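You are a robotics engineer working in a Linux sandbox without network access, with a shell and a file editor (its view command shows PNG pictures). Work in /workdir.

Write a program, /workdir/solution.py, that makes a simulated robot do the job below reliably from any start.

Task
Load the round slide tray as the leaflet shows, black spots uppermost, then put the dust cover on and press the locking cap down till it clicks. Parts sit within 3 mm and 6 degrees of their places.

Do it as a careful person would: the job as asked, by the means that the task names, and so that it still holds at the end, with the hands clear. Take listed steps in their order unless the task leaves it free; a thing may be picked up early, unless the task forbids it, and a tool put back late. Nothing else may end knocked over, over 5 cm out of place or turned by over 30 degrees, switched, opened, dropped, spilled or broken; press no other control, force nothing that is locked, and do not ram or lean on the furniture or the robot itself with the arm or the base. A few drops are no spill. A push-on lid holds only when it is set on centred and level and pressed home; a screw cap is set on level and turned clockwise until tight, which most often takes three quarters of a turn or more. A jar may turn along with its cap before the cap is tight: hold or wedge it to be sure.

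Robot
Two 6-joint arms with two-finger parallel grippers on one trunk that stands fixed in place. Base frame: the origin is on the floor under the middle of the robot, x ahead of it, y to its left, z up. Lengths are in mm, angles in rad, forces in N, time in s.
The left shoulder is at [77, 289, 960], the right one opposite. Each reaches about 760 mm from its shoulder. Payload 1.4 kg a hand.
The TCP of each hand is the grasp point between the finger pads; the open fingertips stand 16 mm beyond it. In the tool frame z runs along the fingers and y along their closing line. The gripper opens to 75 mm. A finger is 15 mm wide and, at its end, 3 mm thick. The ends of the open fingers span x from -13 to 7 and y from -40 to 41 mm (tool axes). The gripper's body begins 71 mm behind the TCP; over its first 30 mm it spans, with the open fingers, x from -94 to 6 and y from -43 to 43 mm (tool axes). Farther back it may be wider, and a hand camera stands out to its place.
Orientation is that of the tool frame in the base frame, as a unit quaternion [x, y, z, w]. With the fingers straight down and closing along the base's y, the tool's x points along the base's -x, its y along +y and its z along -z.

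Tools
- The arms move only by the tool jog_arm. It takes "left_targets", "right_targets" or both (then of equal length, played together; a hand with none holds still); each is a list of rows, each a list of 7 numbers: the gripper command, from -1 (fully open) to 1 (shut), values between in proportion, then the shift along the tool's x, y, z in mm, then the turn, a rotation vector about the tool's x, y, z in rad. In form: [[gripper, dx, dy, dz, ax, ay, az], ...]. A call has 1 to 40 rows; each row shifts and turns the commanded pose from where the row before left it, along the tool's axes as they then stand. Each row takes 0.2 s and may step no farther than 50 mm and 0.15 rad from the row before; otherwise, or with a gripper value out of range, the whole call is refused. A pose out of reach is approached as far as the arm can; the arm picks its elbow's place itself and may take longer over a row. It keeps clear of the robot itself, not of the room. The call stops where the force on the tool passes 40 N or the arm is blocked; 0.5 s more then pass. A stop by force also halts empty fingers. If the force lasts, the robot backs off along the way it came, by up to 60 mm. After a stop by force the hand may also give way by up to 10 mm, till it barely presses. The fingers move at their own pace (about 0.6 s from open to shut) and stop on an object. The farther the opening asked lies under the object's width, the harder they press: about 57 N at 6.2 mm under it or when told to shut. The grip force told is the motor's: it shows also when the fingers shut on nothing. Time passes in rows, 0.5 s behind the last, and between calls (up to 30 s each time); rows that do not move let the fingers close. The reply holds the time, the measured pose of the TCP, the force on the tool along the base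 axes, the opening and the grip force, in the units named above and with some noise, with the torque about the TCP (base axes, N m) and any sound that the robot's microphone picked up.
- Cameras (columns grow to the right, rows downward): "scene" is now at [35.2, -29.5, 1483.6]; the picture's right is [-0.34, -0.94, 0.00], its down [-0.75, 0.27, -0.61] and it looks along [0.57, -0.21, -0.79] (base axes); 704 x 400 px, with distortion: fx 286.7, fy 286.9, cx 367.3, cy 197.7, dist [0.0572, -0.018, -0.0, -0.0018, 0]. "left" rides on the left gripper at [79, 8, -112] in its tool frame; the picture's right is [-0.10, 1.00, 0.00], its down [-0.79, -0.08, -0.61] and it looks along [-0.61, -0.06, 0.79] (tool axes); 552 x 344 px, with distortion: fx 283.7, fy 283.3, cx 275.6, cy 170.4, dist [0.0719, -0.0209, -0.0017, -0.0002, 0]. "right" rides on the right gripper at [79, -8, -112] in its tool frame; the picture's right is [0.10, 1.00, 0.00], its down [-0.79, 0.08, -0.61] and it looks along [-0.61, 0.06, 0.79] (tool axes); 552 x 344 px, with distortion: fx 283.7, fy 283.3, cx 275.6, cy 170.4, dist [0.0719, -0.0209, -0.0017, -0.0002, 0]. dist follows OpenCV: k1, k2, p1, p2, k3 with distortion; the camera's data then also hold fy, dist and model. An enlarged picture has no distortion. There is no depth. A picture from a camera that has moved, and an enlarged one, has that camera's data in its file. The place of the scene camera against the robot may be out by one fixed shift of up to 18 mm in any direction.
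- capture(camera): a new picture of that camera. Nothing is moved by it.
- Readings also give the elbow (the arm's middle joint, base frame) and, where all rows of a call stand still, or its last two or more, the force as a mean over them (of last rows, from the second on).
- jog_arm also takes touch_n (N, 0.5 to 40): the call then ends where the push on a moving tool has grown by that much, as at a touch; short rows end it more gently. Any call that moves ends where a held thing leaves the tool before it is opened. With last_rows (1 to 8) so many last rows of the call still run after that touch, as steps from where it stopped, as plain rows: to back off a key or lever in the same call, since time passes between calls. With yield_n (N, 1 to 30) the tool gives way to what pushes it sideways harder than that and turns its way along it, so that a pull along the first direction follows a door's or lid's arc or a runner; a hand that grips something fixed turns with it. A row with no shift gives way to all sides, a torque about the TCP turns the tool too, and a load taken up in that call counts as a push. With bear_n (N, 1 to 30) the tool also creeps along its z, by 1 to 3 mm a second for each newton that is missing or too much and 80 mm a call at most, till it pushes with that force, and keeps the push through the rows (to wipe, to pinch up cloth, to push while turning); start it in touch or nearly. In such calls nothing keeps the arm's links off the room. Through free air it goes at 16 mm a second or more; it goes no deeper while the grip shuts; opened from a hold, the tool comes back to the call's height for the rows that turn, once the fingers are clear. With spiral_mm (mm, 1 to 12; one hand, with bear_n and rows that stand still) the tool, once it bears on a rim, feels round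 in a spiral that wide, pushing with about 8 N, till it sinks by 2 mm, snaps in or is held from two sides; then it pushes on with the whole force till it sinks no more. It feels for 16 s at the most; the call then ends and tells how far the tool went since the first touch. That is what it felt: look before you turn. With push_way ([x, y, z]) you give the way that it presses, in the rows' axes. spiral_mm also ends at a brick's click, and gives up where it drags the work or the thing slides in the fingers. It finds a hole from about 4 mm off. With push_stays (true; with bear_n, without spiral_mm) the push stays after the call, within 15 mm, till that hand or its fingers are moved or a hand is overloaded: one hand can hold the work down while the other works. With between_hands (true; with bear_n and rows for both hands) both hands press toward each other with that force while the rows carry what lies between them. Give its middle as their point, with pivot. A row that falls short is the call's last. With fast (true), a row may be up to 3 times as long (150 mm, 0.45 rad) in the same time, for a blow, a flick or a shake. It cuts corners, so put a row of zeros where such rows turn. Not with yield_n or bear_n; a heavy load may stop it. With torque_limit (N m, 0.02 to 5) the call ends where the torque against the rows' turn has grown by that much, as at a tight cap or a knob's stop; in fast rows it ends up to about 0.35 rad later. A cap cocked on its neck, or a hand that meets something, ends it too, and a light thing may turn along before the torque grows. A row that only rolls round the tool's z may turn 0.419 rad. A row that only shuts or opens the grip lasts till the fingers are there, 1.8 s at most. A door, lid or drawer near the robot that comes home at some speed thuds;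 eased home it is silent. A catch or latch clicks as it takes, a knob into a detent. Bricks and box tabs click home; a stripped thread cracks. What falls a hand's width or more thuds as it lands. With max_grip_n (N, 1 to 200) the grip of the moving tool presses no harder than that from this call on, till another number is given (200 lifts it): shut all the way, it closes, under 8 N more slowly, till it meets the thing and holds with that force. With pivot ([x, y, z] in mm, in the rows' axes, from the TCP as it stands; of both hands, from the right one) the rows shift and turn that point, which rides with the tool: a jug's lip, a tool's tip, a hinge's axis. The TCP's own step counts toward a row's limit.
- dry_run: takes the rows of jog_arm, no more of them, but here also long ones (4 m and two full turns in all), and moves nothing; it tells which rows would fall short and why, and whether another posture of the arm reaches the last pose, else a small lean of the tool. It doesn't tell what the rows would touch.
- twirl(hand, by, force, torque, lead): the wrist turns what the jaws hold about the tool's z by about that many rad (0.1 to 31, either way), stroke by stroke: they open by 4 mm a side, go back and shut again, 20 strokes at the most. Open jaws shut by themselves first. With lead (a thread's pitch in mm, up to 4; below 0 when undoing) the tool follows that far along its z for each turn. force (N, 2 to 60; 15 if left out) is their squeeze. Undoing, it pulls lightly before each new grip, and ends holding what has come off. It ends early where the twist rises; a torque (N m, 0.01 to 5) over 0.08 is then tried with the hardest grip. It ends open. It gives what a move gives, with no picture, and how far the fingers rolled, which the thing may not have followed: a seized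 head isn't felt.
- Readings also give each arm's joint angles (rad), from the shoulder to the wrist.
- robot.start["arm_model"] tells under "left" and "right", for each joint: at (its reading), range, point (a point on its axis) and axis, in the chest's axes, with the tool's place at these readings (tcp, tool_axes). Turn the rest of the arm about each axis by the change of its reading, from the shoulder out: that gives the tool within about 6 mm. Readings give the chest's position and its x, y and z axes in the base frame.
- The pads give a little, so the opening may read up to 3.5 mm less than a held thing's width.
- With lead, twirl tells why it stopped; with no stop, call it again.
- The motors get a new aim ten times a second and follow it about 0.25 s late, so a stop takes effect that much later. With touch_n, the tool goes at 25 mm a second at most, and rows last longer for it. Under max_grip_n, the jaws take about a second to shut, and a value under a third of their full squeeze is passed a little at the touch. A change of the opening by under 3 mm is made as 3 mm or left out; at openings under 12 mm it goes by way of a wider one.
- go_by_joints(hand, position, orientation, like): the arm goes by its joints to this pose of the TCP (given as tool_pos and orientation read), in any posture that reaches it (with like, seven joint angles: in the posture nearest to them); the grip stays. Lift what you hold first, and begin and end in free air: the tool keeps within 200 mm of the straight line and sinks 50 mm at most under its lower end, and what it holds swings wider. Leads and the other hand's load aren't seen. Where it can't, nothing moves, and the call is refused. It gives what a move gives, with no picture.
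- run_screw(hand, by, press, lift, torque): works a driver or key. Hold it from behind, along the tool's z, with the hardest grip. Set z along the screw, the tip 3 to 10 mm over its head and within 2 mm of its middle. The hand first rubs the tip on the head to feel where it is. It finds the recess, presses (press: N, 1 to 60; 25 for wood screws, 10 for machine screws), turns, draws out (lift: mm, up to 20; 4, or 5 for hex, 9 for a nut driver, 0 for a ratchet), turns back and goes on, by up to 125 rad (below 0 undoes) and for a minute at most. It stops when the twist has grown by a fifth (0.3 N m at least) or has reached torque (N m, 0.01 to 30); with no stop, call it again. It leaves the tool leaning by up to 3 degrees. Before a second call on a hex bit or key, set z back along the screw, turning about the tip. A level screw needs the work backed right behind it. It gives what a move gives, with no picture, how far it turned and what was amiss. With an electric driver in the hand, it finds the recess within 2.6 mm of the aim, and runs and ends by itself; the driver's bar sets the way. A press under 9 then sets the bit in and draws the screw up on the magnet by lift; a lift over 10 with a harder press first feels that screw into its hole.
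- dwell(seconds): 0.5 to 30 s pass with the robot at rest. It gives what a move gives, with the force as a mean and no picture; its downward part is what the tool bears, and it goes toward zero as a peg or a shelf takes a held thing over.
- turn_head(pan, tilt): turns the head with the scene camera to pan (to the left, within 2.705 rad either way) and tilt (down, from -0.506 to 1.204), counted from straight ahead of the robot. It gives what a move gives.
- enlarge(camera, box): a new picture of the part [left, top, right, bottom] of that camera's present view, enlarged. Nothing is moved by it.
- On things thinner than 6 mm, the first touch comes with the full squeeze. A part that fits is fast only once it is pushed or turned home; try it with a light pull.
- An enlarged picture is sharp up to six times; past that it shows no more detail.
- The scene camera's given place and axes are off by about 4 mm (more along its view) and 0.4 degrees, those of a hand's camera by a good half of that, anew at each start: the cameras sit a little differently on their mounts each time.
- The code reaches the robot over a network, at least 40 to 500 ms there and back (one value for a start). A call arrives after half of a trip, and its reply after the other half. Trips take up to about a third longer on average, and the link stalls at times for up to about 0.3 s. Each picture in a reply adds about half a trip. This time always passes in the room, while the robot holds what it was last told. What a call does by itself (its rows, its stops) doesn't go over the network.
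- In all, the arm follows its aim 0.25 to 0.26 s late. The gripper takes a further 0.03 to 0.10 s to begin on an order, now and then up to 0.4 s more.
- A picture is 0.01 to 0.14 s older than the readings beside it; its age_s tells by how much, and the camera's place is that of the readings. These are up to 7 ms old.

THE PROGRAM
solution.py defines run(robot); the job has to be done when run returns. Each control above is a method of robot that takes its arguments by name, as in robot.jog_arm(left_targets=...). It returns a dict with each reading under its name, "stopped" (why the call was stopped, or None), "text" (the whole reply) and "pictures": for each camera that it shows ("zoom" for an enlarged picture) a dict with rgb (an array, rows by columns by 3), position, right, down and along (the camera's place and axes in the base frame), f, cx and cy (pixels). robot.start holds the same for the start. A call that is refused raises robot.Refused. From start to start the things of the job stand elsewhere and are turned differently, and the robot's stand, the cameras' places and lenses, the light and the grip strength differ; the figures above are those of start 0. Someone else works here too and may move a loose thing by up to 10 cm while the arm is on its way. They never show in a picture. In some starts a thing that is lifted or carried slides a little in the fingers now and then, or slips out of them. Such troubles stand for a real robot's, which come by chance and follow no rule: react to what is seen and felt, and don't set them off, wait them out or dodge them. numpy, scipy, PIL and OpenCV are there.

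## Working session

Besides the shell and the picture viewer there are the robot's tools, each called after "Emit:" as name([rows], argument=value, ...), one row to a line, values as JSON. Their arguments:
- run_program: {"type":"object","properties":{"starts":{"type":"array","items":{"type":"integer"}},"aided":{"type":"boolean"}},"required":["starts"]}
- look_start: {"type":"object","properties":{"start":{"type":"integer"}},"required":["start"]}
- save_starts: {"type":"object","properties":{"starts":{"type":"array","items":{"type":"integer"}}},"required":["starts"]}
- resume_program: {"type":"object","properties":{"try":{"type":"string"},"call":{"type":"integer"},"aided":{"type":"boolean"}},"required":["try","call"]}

Start 0 reads:
clock: 0.0
left_tool_pos: [318.1, 98.5, 969.9]
left_orientation: [0.001, 1.0, -0.001, -0.001]
left_wrist_force: [1.1, -0.3, -0.2]
left_moment: [0.02, 0.05, 0.01]
left_width: 75.0
left_gripper_force: 0.1
left_joint angles: [0.586, 0.353, 0.0, 1.449, 1.34, 1.567, 0.585]
left_elbow: [152.9, 238.1, 1208.0]
right_tool_pos: [367.6, -213.4, 968.8]
right_orientation: [0.001, 1.0, 0.002, -0.003]
right_wrist_force: [0.4, -0.7, -0.2]
right_moment: [-0.01, -0.03, -0.01]
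right_width: 75.0
right_gripper_force: 0.1
right_joint angles: [0.239, 0.351, 0.0, 1.456, 1.339, 1.566, 0.241]
right_elbow: [168.2, -274.1, 1208.0]
chest position: [-0.0, 0.0, 960.0]
chest axes: [[1.0, 0.0, 0.0], [0.0, 1.0, 0.0], [0.0, 0.0, 1.0]]
head pan, tilt: [-0.349, 0.916]
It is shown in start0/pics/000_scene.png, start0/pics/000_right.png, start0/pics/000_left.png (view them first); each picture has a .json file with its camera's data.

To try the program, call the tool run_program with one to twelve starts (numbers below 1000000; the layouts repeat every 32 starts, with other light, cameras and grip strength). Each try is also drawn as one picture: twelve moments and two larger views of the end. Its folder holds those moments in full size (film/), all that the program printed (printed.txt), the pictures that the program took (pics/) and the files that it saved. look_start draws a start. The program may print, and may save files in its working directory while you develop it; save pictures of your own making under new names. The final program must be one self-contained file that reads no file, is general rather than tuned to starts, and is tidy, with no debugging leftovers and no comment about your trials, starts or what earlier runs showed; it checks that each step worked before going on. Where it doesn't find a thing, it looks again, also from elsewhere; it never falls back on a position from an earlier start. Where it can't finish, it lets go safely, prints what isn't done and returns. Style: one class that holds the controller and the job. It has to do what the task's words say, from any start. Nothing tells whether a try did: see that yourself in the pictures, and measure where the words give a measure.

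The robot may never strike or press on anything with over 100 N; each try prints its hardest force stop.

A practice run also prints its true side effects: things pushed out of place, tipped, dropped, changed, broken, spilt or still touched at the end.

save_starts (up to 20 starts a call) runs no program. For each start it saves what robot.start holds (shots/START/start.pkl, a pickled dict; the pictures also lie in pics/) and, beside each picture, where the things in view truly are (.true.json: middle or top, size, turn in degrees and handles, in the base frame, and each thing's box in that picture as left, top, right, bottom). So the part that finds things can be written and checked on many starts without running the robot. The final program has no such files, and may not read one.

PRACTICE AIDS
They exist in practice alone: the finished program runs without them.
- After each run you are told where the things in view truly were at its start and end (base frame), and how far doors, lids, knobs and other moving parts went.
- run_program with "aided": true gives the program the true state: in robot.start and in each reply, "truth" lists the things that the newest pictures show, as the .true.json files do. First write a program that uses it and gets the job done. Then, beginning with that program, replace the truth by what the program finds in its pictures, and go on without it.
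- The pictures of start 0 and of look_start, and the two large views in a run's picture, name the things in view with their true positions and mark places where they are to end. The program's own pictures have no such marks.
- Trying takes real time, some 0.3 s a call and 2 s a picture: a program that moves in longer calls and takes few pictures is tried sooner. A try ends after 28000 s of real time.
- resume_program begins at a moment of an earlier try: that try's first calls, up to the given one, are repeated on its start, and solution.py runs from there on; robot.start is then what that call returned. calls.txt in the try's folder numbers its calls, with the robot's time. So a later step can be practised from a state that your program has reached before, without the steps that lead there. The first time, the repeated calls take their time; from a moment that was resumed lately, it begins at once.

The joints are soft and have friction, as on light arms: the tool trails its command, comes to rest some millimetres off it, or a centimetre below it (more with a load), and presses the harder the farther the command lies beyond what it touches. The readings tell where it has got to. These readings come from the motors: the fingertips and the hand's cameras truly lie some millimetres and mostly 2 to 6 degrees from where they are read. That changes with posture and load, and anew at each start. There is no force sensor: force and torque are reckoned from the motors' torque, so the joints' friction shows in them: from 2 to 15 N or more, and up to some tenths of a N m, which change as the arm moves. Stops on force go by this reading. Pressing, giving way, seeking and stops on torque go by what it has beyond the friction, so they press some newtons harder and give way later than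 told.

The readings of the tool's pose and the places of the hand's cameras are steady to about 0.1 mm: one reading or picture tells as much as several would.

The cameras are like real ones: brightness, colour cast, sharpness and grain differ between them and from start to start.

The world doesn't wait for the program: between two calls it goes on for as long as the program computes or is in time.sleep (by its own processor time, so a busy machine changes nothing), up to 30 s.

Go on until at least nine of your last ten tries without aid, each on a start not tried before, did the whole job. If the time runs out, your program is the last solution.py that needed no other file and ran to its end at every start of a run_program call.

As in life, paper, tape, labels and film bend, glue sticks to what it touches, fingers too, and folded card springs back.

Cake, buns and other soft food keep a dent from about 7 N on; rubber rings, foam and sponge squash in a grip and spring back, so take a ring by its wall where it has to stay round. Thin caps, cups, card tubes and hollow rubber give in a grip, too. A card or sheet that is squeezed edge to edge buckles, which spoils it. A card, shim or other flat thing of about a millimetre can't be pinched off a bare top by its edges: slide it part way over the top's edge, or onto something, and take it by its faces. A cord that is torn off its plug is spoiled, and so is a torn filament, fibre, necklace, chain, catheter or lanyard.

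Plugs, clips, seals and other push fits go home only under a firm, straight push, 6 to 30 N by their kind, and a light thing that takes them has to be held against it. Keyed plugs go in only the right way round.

```bash
cd /workdir; ls -laR . | head -50; cat start0/pics/*.json; nproc; free -g; python3 --version
```

```text
.:
total 16
drwxr-xr-x  4 agent agent 4096 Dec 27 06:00 .
drwxr-xr-x 22 root  root  4096 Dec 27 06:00 ..
drwxr-xr-x  2 agent agent 4096 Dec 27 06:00 pics
drwxr-xr-x  3 agent agent 4096 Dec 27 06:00 start0

./pics:
total 8
drwxr-xr-x 2 agent agent 4096 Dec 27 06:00 .
drwxr-xr-x 4 agent agent 4096 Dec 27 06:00 ..

./start0:
total 12
drwxr-xr-x 3 agent agent 4096 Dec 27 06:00 .
drwxr-xr-x 4 agent agent 4096 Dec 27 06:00 ..
drwxr-xr-x 2 agent agent 4096 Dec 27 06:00 pics

./start0/pics:
total 1024
drwxr-xr-x 2 agent agent   4096 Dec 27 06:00 .
drwxr-xr-x 3 agent agent   4096 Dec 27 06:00 ..
-rw-r--r-- 1 agent agent    277 Jan  1  1970 000_left.json
-rw-r--r-- 1 agent agent 315646 Jan  1  1970 000_left.png
-rw-r--r-- 1 agent agent    277 Jan  1  1970 000_right.json
-rw-r--r-- 1 agent agent 265438 Jan  1  1970 000_right.png
-rw-r--r-- 1 agent agent    270 Jan  1  1970 000_scene.json
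-rw-r--r-- 1 agent agent 440071 Jan  1  1970 000_scene.png
{"position": [239.4, 106.4, 1081.9], "right": [0.1002, 0.995, -0.0012], "down": [0.7879, -0.0787, 0.6108], "along": [0.6076, -0.0621, -0.7918], "f": 283.7, "cx": 275.6, "cy": 170.4, "fy": 283.3, "dist": [0.0719, -0.0209, -0.0017, -0.0002, 0], "model": "radial", "age_s": 0.049}{"position": [288.3, -221.1, 1082.0], "right": [-0.0952, 0.9954, 0.0056], "down": [0.7904, 0.0721, 0.6084], "along": [0.6052, 0.0624, -0.7936], "f": 283.7, "cx": 275.6, "cy": 170.4, "fy": 283.3, "dist": [0.0719, -0.0209, -0.0017, -0.0002, 0], "model": "radial", "age_s": 0.042}{"position": [35.2, -29.5, 1483.6], "right": [-0.3417, -0.9398, 0.0], "down": [-0.7453, 0.271, -0.6092], "along": [0.5725, -0.2081, -0.793], "f": 286.7, "cx": 367.3, "cy": 197.7, "fy": 286.9, "dist": [0.0572, -0.018, -0.0, -0.0018, 0], "model": "radial", "age_s": 0.048}2
               total        used        free      shared  buff/cache   available
Mem:               3           0           3           0           0           3
Swap:              0           0           0
Python 3.13.15
```

View /workdir/start0/pics/000_scene.png

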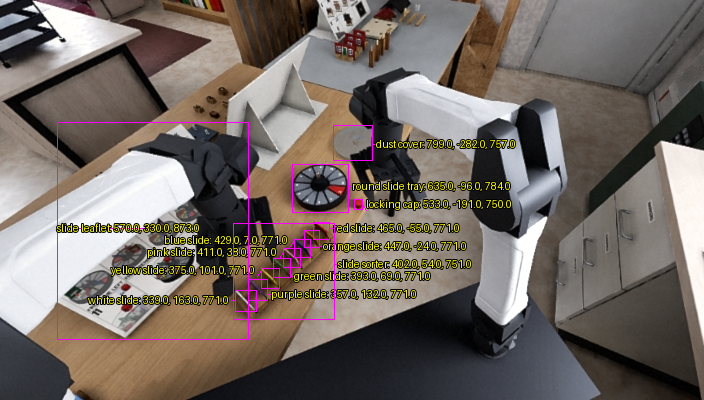

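View /workdir/start0/pics/000_right.png

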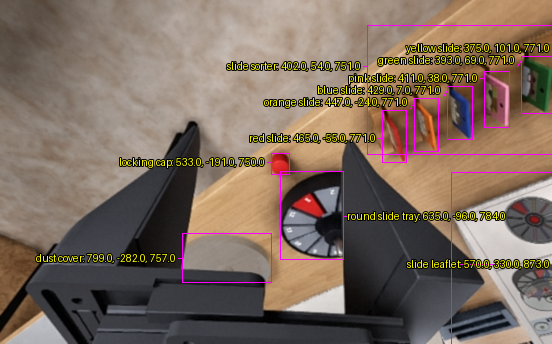

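View /workdir/start0/pics/000_left.png

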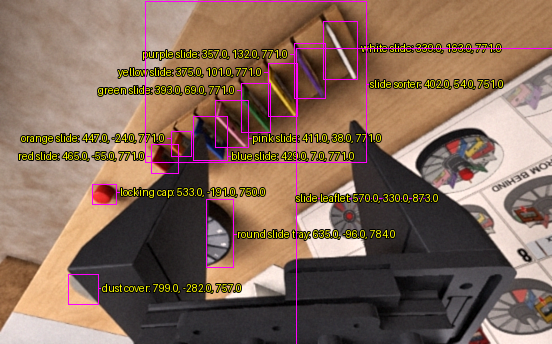

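Emit:
save_starts(starts=[0,1,2,3,4,5,6,7,8,9,10,11,12,13,14,15])

```text
shots/0: start.pkl, pics/000_scene.true.json, pics/000_right.true.json, pics/000_left.true.json
shots/1: start.pkl, pics/000_scene.true.json, pics/000_right.true.json, pics/000_left.true.json
shots/2: start.pkl, pics/000_scene.true.json, pics/000_right.true.json, pics/000_left.true.json
shots/3: start.pkl, pics/000_scene.true.json, pics/000_right.true.json, pics/000_left.true.json
shots/4: start.pkl, pics/000_scene.true.json, pics/000_right.true.json, pics/000_left.true.json
shots/5: start.pkl, pics/000_scene.true.json, pics/000_right.true.json, pics/000_left.true.json
shots/6: start.pkl, pics/000_scene.true.json, pics/000_right.true.json, pics/000_left.true.json
shots/7: start.pkl, pics/000_scene.true.json, pics/000_right.true.json, pics/000_left.true.json
shots/8: start.pkl, pics/000_scene.true.json, pics/000_right.true.json, pics/000_left.true.json
shots/9: start.pkl, pics/000_scene.true.json, pics/000_right.true.json, pics/000_left.true.json
shots/10: start.pkl, pics/000_scene.true.json, pics/000_right.true.json, pics/000_left.true.json
shots/11: start.pkl, pics/000_scene.true.json, pics/000_right.true.json, pics/000_left.true.json
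shots/12: start.pkl, pics/000_scene.true.json, pics/000_right.true.json, pics/000_left.true.json
shots/13: start.pkl, pics/000_scene.true.json, pics/000_right.true.json, pics/000_left.true.json
shots/14: start.pkl, pics/000_scene.true.json, pics/000_right.true.json, pics/000_left.true.json
shots/15: start.pkl, pics/000_scene.true.json, pics/000_right.true.json, pics/000_left.true.json
```

Emit:
look_start(start=1)

```text
clock: 0.0
left_tool_pos: [308.8, 125.5, 969.7]
left_orientation: [0.001, 1.0, -0.002, -0.001]
left_wrist_force: [0.1, 0.8, 0.1]
left_moment: [-0.02, -0.03, 0.0]
left_width: 75.2
left_gripper_force: 0.1
left_joint angles: [0.536, 0.264, 0.0, 1.567, 1.311, 1.567, 0.534]
left_elbow: [136.2, 255.1, 1215.0]
right_tool_pos: [296.8, -152.8, 1020.4]
right_orientation: [0.0, 1.0, 0.003, 0.0]
right_wrist_force: [0.8, 0.1, -1.0]
right_moment: [0.01, -0.01, 0.0]
right_width: 75.2
right_gripper_force: 0.0
right_joint angles: [0.48, 0.182, 0.0, 1.468, 1.491, 1.566, 0.48]
right_elbow: [119.9, -269.1, 1219.9]
chest position: [0.0, -0.0, 960.1]
chest axes: [[1.0, 0.0002, 0.0], [-0.0002, 1.0, 0.0], [0.0, 0.0, 1.0]]
head pan, tilt: [-0.028, 1.042]
pictures: runs/002_start1/pics/000_scene.png, runs/002_start1/pics/000_right.png, runs/002_start1/pics/000_left.png
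```

```bash
cd /workdir; ls shots/0 shots/0/pics; cat shots/0/pics/000_scene.true.json; echo; python3 -c "
import pickle
s=pickle.load(open('shots/0/start.pkl','rb'))
for k,v in s.items():
    if k=='pictures':
        for c,p in v.items(): print(c,{a:(b if a!='rgb' else b.shape) for a,b in p.items()})
    else: print(k,':',v)
"
```

```text
shots/0:
pics
start.pkl

shots/0/pics:
000_left.json
000_left.png
000_left.true.json
000_right.json
000_right.png
000_right.true.json
000_scene.json
000_scene.png
000_scene.true.json
{"time_s": 0.0, "things": [{"name": "round slide tray", "centre": [635.0, -96.0, 784.0], "size": [176.0, 176.0, 88.0], "yaw": -56.0, "tilt": 0, "foot_top_z": [740.0, 828.0], "box": [292, 164, 348, 212]}, {"name": "blue slide", "centre": [429.0, 7.0, 771.0], "size": [3.0, 50.0, 50.0], "yaw": -60.0, "tilt": 0, "foot_top_z": [746.0, 796.0], "box": [294, 239, 310, 257]}, {"name": "yellow slide", "centre": [375.0, 101.0, 771.0], "size": [3.0, 50.0, 50.0], "yaw": -60.0, "tilt": 0, "foot_top_z": [746.0, 796.0], "box": [261, 268, 279, 288]}, {"name": "red slide", "centre": [465.0, -55.0, 771.0], "size": [3.0, 50.0, 50.0], "yaw": -60.0, "tilt": 0, "foot_top_z": [746.0, 796.0], "box": [313, 222, 329, 239]}, {"name": "white slide", "centre": [339.0, 163.0, 771.0], "size": [3.0, 50.0, 50.0], "yaw": -60.0, "tilt": 0, "foot_top_z": [746.0, 796.0], "box": [235, 290, 256, 311]}, {"name": "green slide", "centre": [393.0, 69.0, 771.0], "size": [3.0, 50.0, 50.0], "yaw": -60.0, "tilt": 0, "foot_top_z": [746.0, 796.0], "box": [273, 258, 290, 277]}, {"name": "orange slide", "centre": [447.0, -24.0, 771.0], "size": [3.0, 50.0, 50.0], "yaw": -60.0, "tilt": 0, "foot_top_z": [746.0, 796.0], "box": [304, 230, 319, 247]}, {"name": "purple slide", "centre": [357.0, 132.0, 771.0], "size":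 [3.0, 50.0, 50.0], "yaw": -60.0, "tilt": 0, "foot_top_z": [746.0, 796.0], "box": [248, 279, 267, 300]}, {"name": "pink slide", "centre": [411.0, 38.0, 771.0], "size": [3.0, 50.0, 50.0], "yaw": -60.0, "tilt": 0, "foot_top_z": [746.0, 796.0], "box": [283, 248, 300, 267]}, {"name": "dust cover", "centre": [799.0, -282.0, 757.0], "size": [185.0, 185.0, 34.0], "yaw": 28.0, "tilt": 0, "foot_top_z": [740.0, 774.0], "box": [333, 125, 372, 160]}, {"name": "locking cap", "centre": [533.0, -191.0, 750.0], "size": [26.0, 26.0, 21.0], "yaw": 95.0, "tilt": 0, "foot_top_z": [740.0, 761.0], "box": [354, 199, 362, 209]}, {"name": "slide sorter", "centre": [402.0, 54.0, 751.0], "size": [284.0, 66.0, 22.0], "yaw": -60.0, "tilt": 0, "foot_top_z": [740.0, 762.0], "box": [233, 223, 334, 319]}, {"name": "slide leaflet", "centre": [570.0, 330.0, 873.0], "size": [420.0, 193.0, 265.0], "yaw": -51.0, "tilt": 0, "foot_top_z": [740.0, 1005.0], "box": [57, 122, 248, 339]}]}
stopped : None
text : clock: 0.0
left_tool_pos: [318.1, 98.5, 969.9]
left_orientation: [0.001, 1.0, -0.001, -0.001]
left_wrist_force: [1.1, -0.3, -0.2]
left_moment: [0.02, 0.05, 0.01]
left_width: 75.0
left_gripper_force: 0.1
left_joint angles: [0.586, 0.353, 0.0, 1.449, 1.34, 1.567, 0.585]
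left_elbow: [152.9, 238.1, 1208.0]
right_tool_pos: [367.6, -213.4, 968.8]
right_orientation: [0.001, 1.0, 0.002, -0.003]
right_wrist_force: [0.4, -0.7, -0.2]
right_moment: [-0.01, -0.03, -0.01]
right_width: 75.0
right_gripper_force: 0.1
right_joint angles: [0.239, 0.351, 0.0, 1.456, 1.339, 1.566, 0.241]
right_elbow: [168.2, -274.1, 1208.0]
chest position: [-0.0, 0.0, 960.0]
chest axes: [[1.0, 0.0, 0.0], [0.0, 1.0, 0.0], [0.0, 0.0, 1.0]]
head pan, tilt: [-0.349, 0.916]
clock : 0.0
left_tool_pos : [318.1, 98.5, 969.9]
left_orientation : [0.001, 1.0, -0.001, -0.001]
left_wrist_force : [1.1, -0.3, -0.2]
left_moment : [0.02, 0.05, 0.01]
left_width : 75.0
left_gripper_force : 0.1
left_joint angles : [0.586, 0.353, 0.0, 1.449, 1.34, 1.567, 0.585]
left_elbow : [152.9, 238.1, 1208.0]
right_tool_pos : [367.6, -213.4, 968.8]
right_orientation : [0.001, 1.0, 0.002, -0.003]
right_wrist_force : [0.4, -0.7, -0.2]
right_moment : [-0.01, -0.03, -0.01]
right_width : 75.0
right_gripper_force : 0.1
right_joint angles : [0.239, 0.351, 0.0, 1.456, 1.339, 1.566, 0.241]
right_elbow : [168.2, -274.1, 1208.0]
chest position : [-0.0, 0.0, 960.0]
chest axes : [[1.0, 0.0, 0.0], [0.0, 1.0, 0.0], [0.0, 0.0, 1.0]]
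head pan, tilt : [-0.349, 0.916]
scene {'position': array([  35.2,  -29.5, 1483.6]), 'right': array([-0.3417, -0.9398,  0.    ]), 'down': array([-0.7453,  0.271 , -0.6092]), 'along': array([ 0.5725, -0.2081, -0.793 ]), 'f': 286.7, 'cx': 367.3, 'cy': 197.7, 'fy': 286.9, 'dist': array([ 0.0572, -0.018 , -0.    , -0.0018,  0.    ]), 'model': 'radial', 'age_s': 0.048, 'rgb': (400, 704, 3)}
right {'position': array([ 288.3, -221.1, 1082. ]), 'right': array([-0.0952,  0.9954,  0.0056]), 'down': array([0.7904, 0.0721, 0.6084]), 'along': array([ 0.6052,  0.0624, -0.7936]), 'f': 283.7, 'cx': 275.6, 'cy': 170.4, 'fy': 283.3, 'dist': array([ 0.0719, -0.0209, -0.0017, -0.0002,  0.    ]), 'model': 'radial', 'age_s': 0.042, 'rgb': (344, 552, 3)}
left {'position': array([ 239.4,  106.4, 1081.9]), 'right': array([ 0.1002,  0.995 , -0.0012]), 'down': array([ 0.7879, -0.0787,  0.6108]), 'along': array([ 0.6076, -0.0621, -0.7918]), 'f': 283.7, 'cx': 275.6, 'cy': 170.4, 'fy': 283.3, 'dist': array([ 0.0719, -0.0209, -0.0017, -0.0002,  0.    ]), 'model': 'radial', 'age_s': 0.049, 'rgb': (344, 552, 3)}
arm_model : {'left': {'at': [0.58713, 0.35256, 0.0, 1.44897, 1.34059, 1.56748, 0.58538], 'range': [[-2.58309, 3.01942], [-1.53589, 2.05949], [0.0, 0.0], [0.03491, 3.05433], [-1.53589, 1.53589], [0.03491, 3.10669], [-2.05949, 2.05949]], 'point': [[60.0, 300.0, -40.9], [76.6, 288.9, 0.0], [76.6, 288.9, 0.0], [152.5, 238.4, 247.8], [362.5, 98.7, 250.1], [395.4, 76.8, 176.1], [362.4, 98.6, 140.8]], 'axis': [[0.0, 0.0, -1.0], [0.554, 0.8325, 0.0], [0.0, 0.0, 0.0], [0.554, 0.8325, 0.0], [0.554, 0.8325, 0.0], [0.8325, -0.554, -0.0006], [0.0023, 0.0024, 1.0]], 'slides': [False, False, False, False, False, False, False], 'tcp': [318.1, 98.4, 9.9], 'tool_axes': [[-1.0, 0.0018, 0.0023], [0.0018, 1.0, -0.0024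], [-0.0023, -0.0024, -1.0]]}, 'right': {'at': [0.23946, 0.35168, 0.0, 1.45508, 1.33919, 1.56591, 0.24068], 'range': [[-2.58309, 3.01942], [-1.53589, 2.05949], [0.0, 0.0], [0.03491, 3.05433], [-1.53589, 1.53589], [0.03491, 3.10669], [-2.05949, 2.05949]], 'point': [[60.0, -300.0, -40.9], [79.4, -295.2, 0.0], [79.4, -295.2, 0.0], [167.8, -273.7, 247.8], [412.8, -213.9, 248.9], [450.9, -204.6, 174.8], [412.3, -213.8, 139.6]], 'axis': [[0.0, 0.0, 1.0], [-0.2371, 0.9715, 0.0], [0.0, 0.0, 0.0], [-0.2371, 0.9715, 0.0], [-0.2371, 0.9715, 0.0], [-0.9715, -0.2371, 0.0042], [-0.0052, 0.0038, -1.0]], 'slides': [False, False, False, False, False, False, False], 'tcp': [367.6, -213.3, 8.9], 'tool_axes': [[-1.0, 0.0012, 0.0052], [0.0012, 1.0, 0.0038], [-0.0052, 0.0038, -1.0]]}}
```

View /workdir/runs/002_start1/pics/000_scene.png

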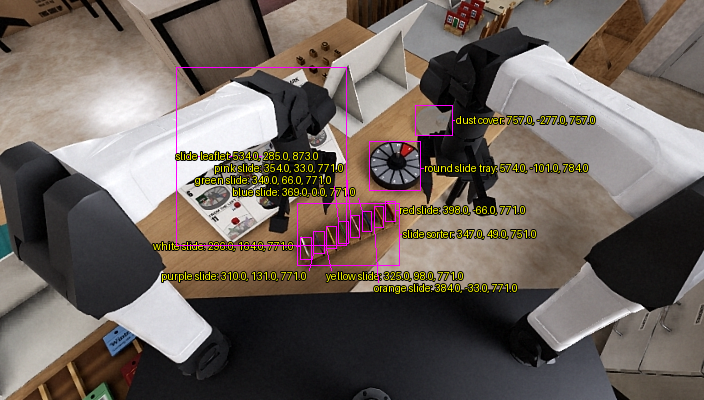

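```bash
cd /workdir; python3 -c "
import pickle,json,numpy as np,cv2
ims=[]
for i in range(16):
    s=pickle.load(open(f'shots/{i}/start.pkl','rb'))
    im=s['pictures']['scene']['rgb'].copy()
    cv2.putText(im,str(i),(5,25),0,0.9,(255,255,0),2)
    ims.append(im)
    t=json.load(open(f'shots/{i}/pics/000_scene.true.json'))
    print(i,s['head pan, tilt'],s['left_tool_pos'],s['right_tool_pos'],s['chest position'])
    for th in t['things']:
        if 'slide' in th['name'] and th['size'][0]==3: continue
        print('    ',th['name'],th['centre'],th['size'],th['yaw'],th['tilt'])
    print('    ',[(th['name'].split()[0],th['centre'],th['yaw']) for th in t['things'] if th['size'][0]==3])
for k in range(2):
    m=np.vstack([np.hstack(ims[8*k+2*r:8*k+2*r+2]) for r in range(4)])
    cv2.imwrite(f'pics/m{k}.png',m[:,:,::-1])
"
```

```text
0 [-0.349, 0.916] [318.1, 98.5, 969.9] [367.6, -213.4, 968.8] [-0.0, 0.0, 960.0]
     round slide tray [635.0, -96.0, 784.0] [176.0, 176.0, 88.0] -56.0 0
     dust cover [799.0, -282.0, 757.0] [185.0, 185.0, 34.0] 28.0 0
     locking cap [533.0, -191.0, 750.0] [26.0, 26.0, 21.0] 95.0 0
     slide sorter [402.0, 54.0, 751.0] [284.0, 66.0, 22.0] -60.0 0
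     slide leaflet [570.0, 330.0, 873.0] [420.0, 193.0, 265.0] -51.0 0
     [('blue', [429.0, 7.0, 771.0], -60.0), ('yellow', [375.0, 101.0, 771.0], -60.0), ('red', [465.0, -55.0, 771.0], -60.0), ('white', [339.0, 163.0, 771.0], -60.0), ('green', [393.0, 69.0, 771.0], -60.0), ('orange', [447.0, -24.0, 771.0], -60.0), ('purple', [357.0, 132.0, 771.0], -60.0), ('pink', [411.0, 38.0, 771.0], -60.0)]
1 [-0.028, 1.042] [308.8, 125.5, 969.7] [296.8, -152.8, 1020.4] [0.0, -0.0, 960.1]
     round slide tray [574.0, -101.0, 784.0] [176.0, 176.0, 88.0] 41.0 0
     dust cover [757.0, -277.0, 757.0] [185.0, 185.0, 34.0] -42.0 0
     locking cap [484.0, -193.0, 750.0] [26.0, 26.0, 21.0] 30.0 0
     slide sorter [347.0, 49.0, 751.0] [284.0, 66.0, 22.0] -66.0 0
     slide leaflet [534.0, 285.0, 873.0] [420.0, 193.0, 265.0] -49.0 0
     [('blue', [369.0, 0.0, 771.0], -66.0), ('yellow', [325.0, 98.0, 771.0], -66.0), ('red', [398.0, -66.0, 771.0], -66.0), ('white', [296.0, 164.0, 771.0], -66.0), ('green', [340.0, 66.0, 771.0], -66.0), ('orange', [384.0, -33.0, 771.0], -66.0), ('purple', [310.0, 131.0, 771.0], -66.0), ('pink', [354.0, 33.0, 771.0], -66.0)]
2 [-0.051, 1.021] [217.0, 511.0, 969.1] [272.5, -20.0, 968.8] [0.1, 0.1, 959.9]
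     round slide tray [512.0, -29.0, 784.0] [176.0, 176.0, 88.0] -136.0 0
     dust cover [553.0, -307.0, 757.0] [185.0, 185.0, 34.0] -74.0 0
     locking cap [397.0, -245.0, 750.0] [26.0, 26.0, 21.0] 12.0 0
     black divider [445.0, 730.0, 756.0] [140.0, 59.0, 2.0] -90.0 0
     slide sorter [542.0, 285.0, 751.0] [284.0, 66.0, 22.0] -110.0 0
     front cover [535.0, 730.0, 756.0] [140.0, 52.0, 3.0] -90.0 0
     [('blue', [524.0, 234.0, 771.0], -110.0), ('yellow', [560.0, 335.0, 771.0], -110.0), ('red', [499.0, 166.0, 771.0], -110.0), ('white', [585.0, 403.0, 771.0], -110.0), ('green', [548.0, 302.0, 771.0], -110.0), ('orange', [511.0, 200.0, 771.0], -110.0), ('purple', [573.0, 369.0, 771.0], -110.0), ('pink', [536.0, 268.0, 771.0], -110.0)]
3 [-0.365, 1.169] [237.2, 489.0, 993.3] [264.3, -68.6, 1009.5] [0.1, 0.1, 960.2]
     round slide tray [466.0, -107.0, 784.0] [176.0, 176.0, 88.0] 4.0 0
     dust cover [447.0, -388.0, 757.0] [185.0, 185.0, 34.0] 17.0 0
     locking cap [320.0, -184.0, 750.0] [26.0, 26.0, 21.0] -154.0 0
     black divider [395.0, 630.0, 756.0] [140.0, 59.0, 2.0] -90.0 0
     front cover [485.0, 630.0, 756.0] [140.0, 52.0, 3.0] -90.0 0
     ribbed board [485.0, 715.0, 747.0] [320.0, 250.0, 15.0] -90.0 0
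     yellow ticket pad [398.0, 800.0, 758.0] [140.0, 52.0, 6.0] -90.0 0
     blue ticket pad [572.0, 630.0, 758.0] [140.0, 52.0, 6.0] -90.0 0
     [('blue', [512.0, 143.0, 771.0], -89.0), ('yellow', [510.0, 251.0, 771.0], -89.0), ('red', [514.0, 71.0, 771.0], -89.0), ('white', [508.0, 323.0, 771.0], -89.0), ('green', [511.0, 215.0, 771.0], -89.0), ('orange', [513.0, 107.0, 771.0], -89.0), ('purple', [509.0, 287.0, 771.0], -89.0), ('pink', [512.0, 179.0, 771.0], -89.0)]
4 [-0.122, 0.838] [253.0, 475.0, 967.0] [272.3, -454.0, 968.1] [-0.1, 0.1, 960.3]
     round slide tray [496.0, -119.0, 784.0] [176.0, 176.0, 88.0] -171.0 0
     dust cover [521.0, -457.0, 757.0] [185.0, 185.0, 34.0] -158.0 0
     locking cap [573.0, -272.0, 750.0] [26.0, 26.0, 21.0] 41.0 0
     black divider [445.0, 630.0, 756.0] [140.0, 59.0, 2.0] -90.0 0
     front cover [535.0, 630.0, 756.0] [140.0, 52.0, 3.0] -90.0 0
     ribbed board [535.0, 715.0, 747.0] [320.0, 250.0, 15.0] -90.0 0
     yellow ticket pad [448.0, 800.0, 758.0] [140.0, 52.0, 6.0] -90.0 0
     [('blue', [506.0, 112.0, 771.0], -112.0), ('yellow', [546.0, 212.0, 771.0], -112.0), ('red', [480.0, 45.0, 771.0], -112.0), ('white', [573.0, 279.0, 771.0], -112.0), ('green', [533.0, 179.0, 771.0], -112.0), ('orange', [493.0, 78.0, 771.0], -112.0), ('purple', [560.0, 245.0, 771.0], -112.0), ('pink', [520.0, 145.0, 771.0], -112.0)]
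5 [-0.257, 0.923] [247.5, 480.0, 968.9] [273.3, -443.4, 966.9] [0.1, 0.1, 960.0]
     round slide tray [493.0, -115.0, 784.0] [176.0, 176.0, 88.0] -48.0 0
     dust cover [495.0, -363.0, 757.0] [185.0, 185.0, 34.0] 97.0 0
     locking cap [633.0, -343.0, 750.0] [26.0, 26.0, 21.0] -44.0 0
     black divider [444.0, 630.0, 756.0] [140.0, 59.0, 2.0] -90.0 0
     front cover [535.0, 630.0, 756.0] [140.0, 52.0, 3.0] -90.0 0
     yellow ticket pad [448.0, 800.0, 758.0] [140.0, 52.0, 6.0] -90.0 0
     ribbed board [535.0, 715.0, 747.0] [320.0, 250.0, 15.0] -90.0 0
     slide sorter [529.0, 207.0, 751.0] [284.0, 66.0, 22.0] -103.0 0
     [('blue', [516.0, 155.0, 771.0], -103.0), ('yellow', [541.0, 260.0, 771.0], -103.0), ('red', [499.0, 85.0, 771.0], -103.0), ('white', [558.0, 330.0, 771.0], -103.0), ('green', [533.0, 225.0, 771.0], -103.0), ('orange', [508.0, 120.0, 771.0], -103.0), ('purple', [550.0, 295.0, 771.0], -103.0), ('pink', [525.0, 190.0, 771.0], -103.0)]
6 [0.166, 0.944] [306.3, 128.4, 969.7] [271.0, -448.4, 1010.6] [-0.0, 0.0, 960.0]
     round slide tray [620.0, -76.0, 784.0] [176.0, 176.0, 88.0] -60.0 0
     dust cover [795.0, -302.0, 757.0] [185.0, 185.0, 34.0] 2.0 0
     locking cap [538.0, -207.0, 750.0] [26.0, 26.0, 21.0] -89.0 0
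     slide sorter [418.0, 133.0, 751.0] [284.0, 66.0, 22.0] -50.0 0
     slide leaflet [555.0, 335.0, 873.0] [420.0, 193.0, 265.0] -42.0 0
     [('blue', [453.0, 91.0, 771.0], -50.0), ('yellow', [383.0, 174.0, 771.0], -50.0), ('red', [499.0, 36.0, 771.0], -50.0), ('white', [336.0, 229.0, 771.0], -50.0), ('green', [406.0, 146.0, 771.0], -50.0), ('orange', [476.0, 64.0, 771.0], -50.0), ('purple', [360.0, 201.0, 771.0], -50.0), ('pink', [429.0, 119.0, 771.0], -50.0)]
7 [-0.401, 1.105] [255.6, 470.2, 967.8] [310.7, -122.6, 969.6] [0.2, 0.1, 960.2]
     round slide tray [483.0, -157.0, 784.0] [176.0, 176.0, 88.0] -84.0 0
     dust cover [459.0, -449.0, 757.0] [185.0, 185.0, 34.0] 71.0 0
     locking cap [304.0, -270.0, 750.0] [26.0, 26.0, 21.0] 82.0 0
     black divider [395.0, 580.0, 756.0] [140.0, 59.0, 2.0] -90.0 0
     front cover [485.0, 580.0, 756.0] [140.0, 52.0, 3.0] -90.0 0
     ribbed board [485.0, 665.0, 747.0] [320.0, 250.0, 15.0] -90.0 0
     yellow ticket pad [398.0, 750.0, 758.0] [140.0, 52.0, 6.0] -90.0 0
     slide sorter [467.0, 160.0, 751.0] [284.0, 66.0, 22.0] -65.0 0
     [('blue', [490.0, 111.0, 771.0], -65.0), ('yellow', [444.0, 208.0, 771.0], -65.0), ('red', [520.0, 45.0, 771.0], -65.0), ('white', [414.0, 274.0, 771.0], -65.0), ('green', [459.0, 176.0, 771.0], -65.0), ('orange', [505.0, 78.0, 771.0], -65.0), ('purple', [429.0, 241.0, 771.0], -65.0), ('pink', [475.0, 143.0, 771.0], -65.0)]
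8 [0.206, 1.033] [251.1, 476.2, 967.8] [321.5, -89.3, 969.2] [-0.1, 0.0, 960.1]
     round slide tray [481.0, -162.0, 784.0] [176.0, 176.0, 88.0] -115.0 0
     dust cover [483.0, -491.0, 757.0] [185.0, 185.0, 34.0] -124.0 0
     locking cap [630.0, -49.0, 750.0] [26.0, 26.0, 21.0] -180.0 0
     black divider [444.0, 630.0, 756.0] [140.0, 59.0, 2.0] -90.0 0
     slide sorter [492.0, 133.0, 751.0] [284.0, 66.0, 22.0] -64.0 0
     front cover [535.0, 630.0, 756.0] [140.0, 52.0, 3.0] -90.0 0
     yellow ticket pad [448.0, 800.0, 758.0] [140.0, 52.0, 6.0] -90.0 0
     ribbed board [535.0, 715.0, 747.0] [320.0, 250.0, 15.0] -90.0 0
     [('blue', [516.0, 85.0, 771.0], -64.0), ('yellow', [469.0, 182.0, 771.0], -64.0), ('red', [547.0, 20.0, 771.0], -64.0), ('white', [438.0, 247.0, 771.0], -64.0), ('green', [485.0, 150.0, 771.0], -64.0), ('orange', [531.0, 52.0, 771.0], -64.0), ('purple', [453.0, 215.0, 771.0], -64.0), ('pink', [500.0, 117.0, 771.0], -64.0)]
9 [-0.426, 1.096] [256.7, 465.3, 1017.4] [308.8, -131.3, 971.3] [0.0, 0.1, 960.1]
     round slide tray [553.0, -170.0, 784.0] [176.0, 176.0, 88.0] -100.0 0
     dust cover [525.0, -546.0, 757.0] [185.0, 185.0, 34.0] -24.0 0
     locking cap [419.0, -319.0, 750.0] [26.0, 26.0, 21.0] -9.0 0
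     black divider [445.0, 580.0, 756.0] [140.0, 59.0, 2.0] -90.0 0
     front cover [535.0, 580.0, 756.0] [140.0, 52.0, 3.0] -90.0 0
     yellow ticket pad [448.0, 750.0, 758.0] [140.0, 52.0, 6.0] -90.0 0
     slide sorter [531.0, 168.0, 751.0] [284.0, 66.0, 22.0] -110.0 0
     ribbed board [535.0, 665.0, 747.0] [320.0, 250.0, 15.0] -90.0 0
     [('blue', [513.0, 117.0, 771.0], -110.0), ('yellow', [550.0, 218.0, 771.0], -110.0), ('red', [487.0, 50.0, 771.0], -110.0), ('white', [575.0, 286.0, 771.0], -110.0), ('green', [538.0, 185.0, 771.0], -110.0), ('orange', [500.0, 83.0, 771.0], -110.0), ('purple', [563.0, 252.0, 771.0], -110.0), ('pink', [525.0, 151.0, 771.0], -110.0)]
10 [-0.016, 1.063] [232.9, 498.8, 1010.1] [285.1, -425.3, 965.8] [0.2, 0.1, 959.9]
     round slide tray [441.0, -117.0, 784.0] [176.0, 176.0, 88.0] 76.0 0
     dust cover [411.0, -366.0, 757.0] [185.0, 185.0, 34.0] -104.0 0
     locking cap [590.0, -184.0, 750.0] [26.0, 26.0, 21.0] 153.0 0
     black divider [395.0, 680.0, 756.0] [140.0, 59.0, 2.0] -90.0 0
     front cover [485.0, 680.0, 756.0] [140.0, 52.0, 3.0] -90.0 0
     [('blue', [504.0, 182.0, 771.0], -83.0), ('yellow', [490.0, 289.0, 771.0], -83.0), ('red', [513.0, 111.0, 771.0], -83.0), ('white', [481.0, 361.0, 771.0], -83.0), ('green', [495.0, 253.0, 771.0], -83.0), ('orange', [509.0, 146.0, 771.0], -83.0), ('purple', [486.0, 325.0, 771.0], -83.0), ('pink', [499.0, 218.0, 771.0], -83.0)]
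11 [-0.003, 0.998] [243.7, 483.4, 969.4] [311.3, -114.9, 969.1] [0.1, -0.0, 960.1]
     round slide tray [547.0, -133.0, 784.0] [176.0, 176.0, 88.0] 90.0 0
     dust cover [532.0, -352.0, 757.0] [185.0, 185.0, 34.0] -90.0 0
     locking cap [396.0, -307.0, 750.0] [26.0, 26.0, 21.0] -176.0 0
     black divider [445.0, 630.0, 756.0] [140.0, 59.0, 2.0] -90.0 0
     front cover [535.0, 630.0, 756.0] [140.0, 52.0, 3.0] -90.0 0
     yellow ticket pad [448.0, 800.0, 758.0] [140.0, 52.0, 6.0] -90.0 0
     ribbed board [535.0, 715.0, 747.0] [320.0, 250.0, 15.0] -90.0 0
     [('blue', [571.0, 175.0, 771.0], -91.0), ('yellow', [573.0, 283.0, 771.0], -91.0), ('red', [570.0, 103.0, 771.0], -91.0), ('white', [575.0, 355.0, 771.0], -91.0), ('green', [573.0, 247.0, 771.0], -91.0), ('orange', [571.0, 139.0, 771.0], -91.0), ('purple', [574.0, 319.0, 771.0], -91.0), ('pink', [572.0, 211.0, 771.0], -91.0)]
12 [-0.176, 1.098] [258.8, 472.7, 968.6] [308.9, -130.1, 971.1] [0.0, -0.0, 960.0]
     round slide tray [525.0, -131.0, 784.0] [176.0, 176.0, 88.0] -33.0 0
     dust cover [492.0, -486.0, 757.0] [185.0, 185.0, 34.0] 0.0 0
     locking cap [439.0, -326.0, 750.0] [26.0, 26.0, 21.0] 106.0 0
     black divider [445.0, 630.0, 756.0] [140.0, 59.0, 2.0] -90.0 0
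     front cover [535.0, 630.0, 756.0] [140.0, 52.0, 3.0] -90.0 0
     ribbed board [535.0, 715.0, 747.0] [320.0, 250.0, 15.0] -90.0 0
     yellow ticket pad [448.0, 800.0, 758.0] [140.0, 52.0, 6.0] -90.0 0
     slide sorter [561.0, 158.0, 751.0] [284.0, 66.0, 22.0] -62.0 0
     [('blue', [587.0, 110.0, 771.0], -62.0), ('yellow', [536.0, 205.0, 771.0], -62.0), ('red', [621.0, 47.0, 771.0], -62.0), ('white', [501.0, 269.0, 771.0], -62.0), ('green', [553.0, 173.0, 771.0], -62.0), ('orange', [604.0, 78.0, 771.0], -62.0), ('purple', [518.0, 237.0, 771.0], -62.0), ('pink', [570.0, 142.0, 771.0], -62.0)]
13 [-0.22, 1.175] [262.5, 463.6, 969.2] [300.5, -145.3, 969.4] [0.0, -0.0, 960.0]
     round slide tray [378.0, -191.0, 784.0] [176.0, 176.0, 88.0] 61.0 0
     dust cover [478.0, -460.0, 757.0] [185.0, 185.0, 34.0] -100.0 0
     locking cap [564.0, -172.0, 750.0] [26.0, 26.0, 21.0] 158.0 0
     black divider [395.0, 580.0, 756.0] [140.0, 59.0, 2.0] -90.0 0
     front cover [485.0, 580.0, 756.0] [140.0, 52.0, 3.0] -90.0 0
     ribbed board [485.0, 665.0, 747.0] [320.0, 250.0, 15.0] -90.0 0
     yellow ticket pad [398.0, 750.0, 758.0] [140.0, 52.0, 6.0] -90.0 0
     blue ticket pad [572.0, 580.0, 758.0] [140.0, 52.0, 6.0] -90.0 0
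     [('blue', [537.0, 69.0, 771.0], -75.0), ('yellow', [508.0, 173.0, 771.0], -75.0), ('red', [556.0, 0.0, 771.0], -75.0), ('white', [489.0, 243.0, 771.0], -75.0), ('green', [518.0, 139.0, 771.0], -75.0), ('orange', [547.0, 34.0, 771.0], -75.0), ('purple', [499.0, 208.0, 771.0], -75.0), ('pink', [527.0, 104.0, 771.0], -75.0)]
14 [-0.089, 1.052] [227.6, 502.8, 968.4] [268.9, -47.1, 968.8] [-0.2, -0.1, 960.2]
     round slide tray [471.0, -101.0, 784.0] [176.0, 176.0, 88.0] 129.0 0
     dust cover [484.0, -376.0, 757.0] [185.0, 185.0, 34.0] 50.0 0
     locking cap [316.0, -305.0, 750.0] [26.0, 26.0, 21.0] 169.0 0
     black divider [395.0, 680.0, 756.0] [140.0, 59.0, 2.0] -90.0 0
     front cover [485.0, 680.0, 756.0] [140.0, 52.0, 3.0] -90.0 0
     slide sorter [501.0, 275.0, 751.0] [284.0, 66.0, 22.0] -119.0 0
     ribbed board [485.0, 765.0, 747.0] [320.0, 250.0, 15.0] -90.0 0
     yellow ticket pad [398.0, 850.0, 758.0] [140.0, 52.0, 6.0] -90.0 0
     [('blue', [475.0, 227.0, 771.0], -119.0), ('yellow', [527.0, 322.0, 771.0], -119.0), ('red', [440.0, 164.0, 771.0], -119.0), ('white', [562.0, 385.0, 771.0], -119.0), ('green', [509.0, 290.0, 771.0], -119.0), ('orange', [457.0, 196.0, 771.0], -119.0), ('purple', [544.0, 353.0, 771.0], -119.0), ('pink', [492.0, 259.0, 771.0], -119.0)]
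15 [-0.639, 0.93] [274.3, 443.7, 967.2] [296.4, -153.9, 999.0] [0.0, -0.0, 960.0]
     round slide tray [430.0, -194.0, 784.0] [176.0, 176.0, 88.0] -112.0 0
     dust cover [184.0, -435.0, 757.0] [185.0, 185.0, 34.0] -61.0 0
     locking cap [249.0, -286.0, 750.0] [26.0, 26.0, 21.0] 90.0 0
     type leaflet [468.0, -503.0, 873.0] [420.0, 193.0, 265.0] 45.0 0
     slide sorter [567.0, 86.0, 751.0] [284.0, 66.0, 22.0] -153.0 0
     [('blue', [519.0, 61.0, 771.0], -153.0), ('yellow', [615.0, 111.0, 771.0], -153.0), ('red', [455.0, 28.0, 771.0], -153.0), ('white', [678.0, 144.0, 771.0], -153.0), ('green', [583.0, 95.0, 771.0], -153.0), ('orange', [487.0, 45.0, 771.0], -153.0), ('purple', [646.0, 128.0, 771.0], -153.0), ('pink', [551.0, 78.0, 771.0], -153.0)]
```

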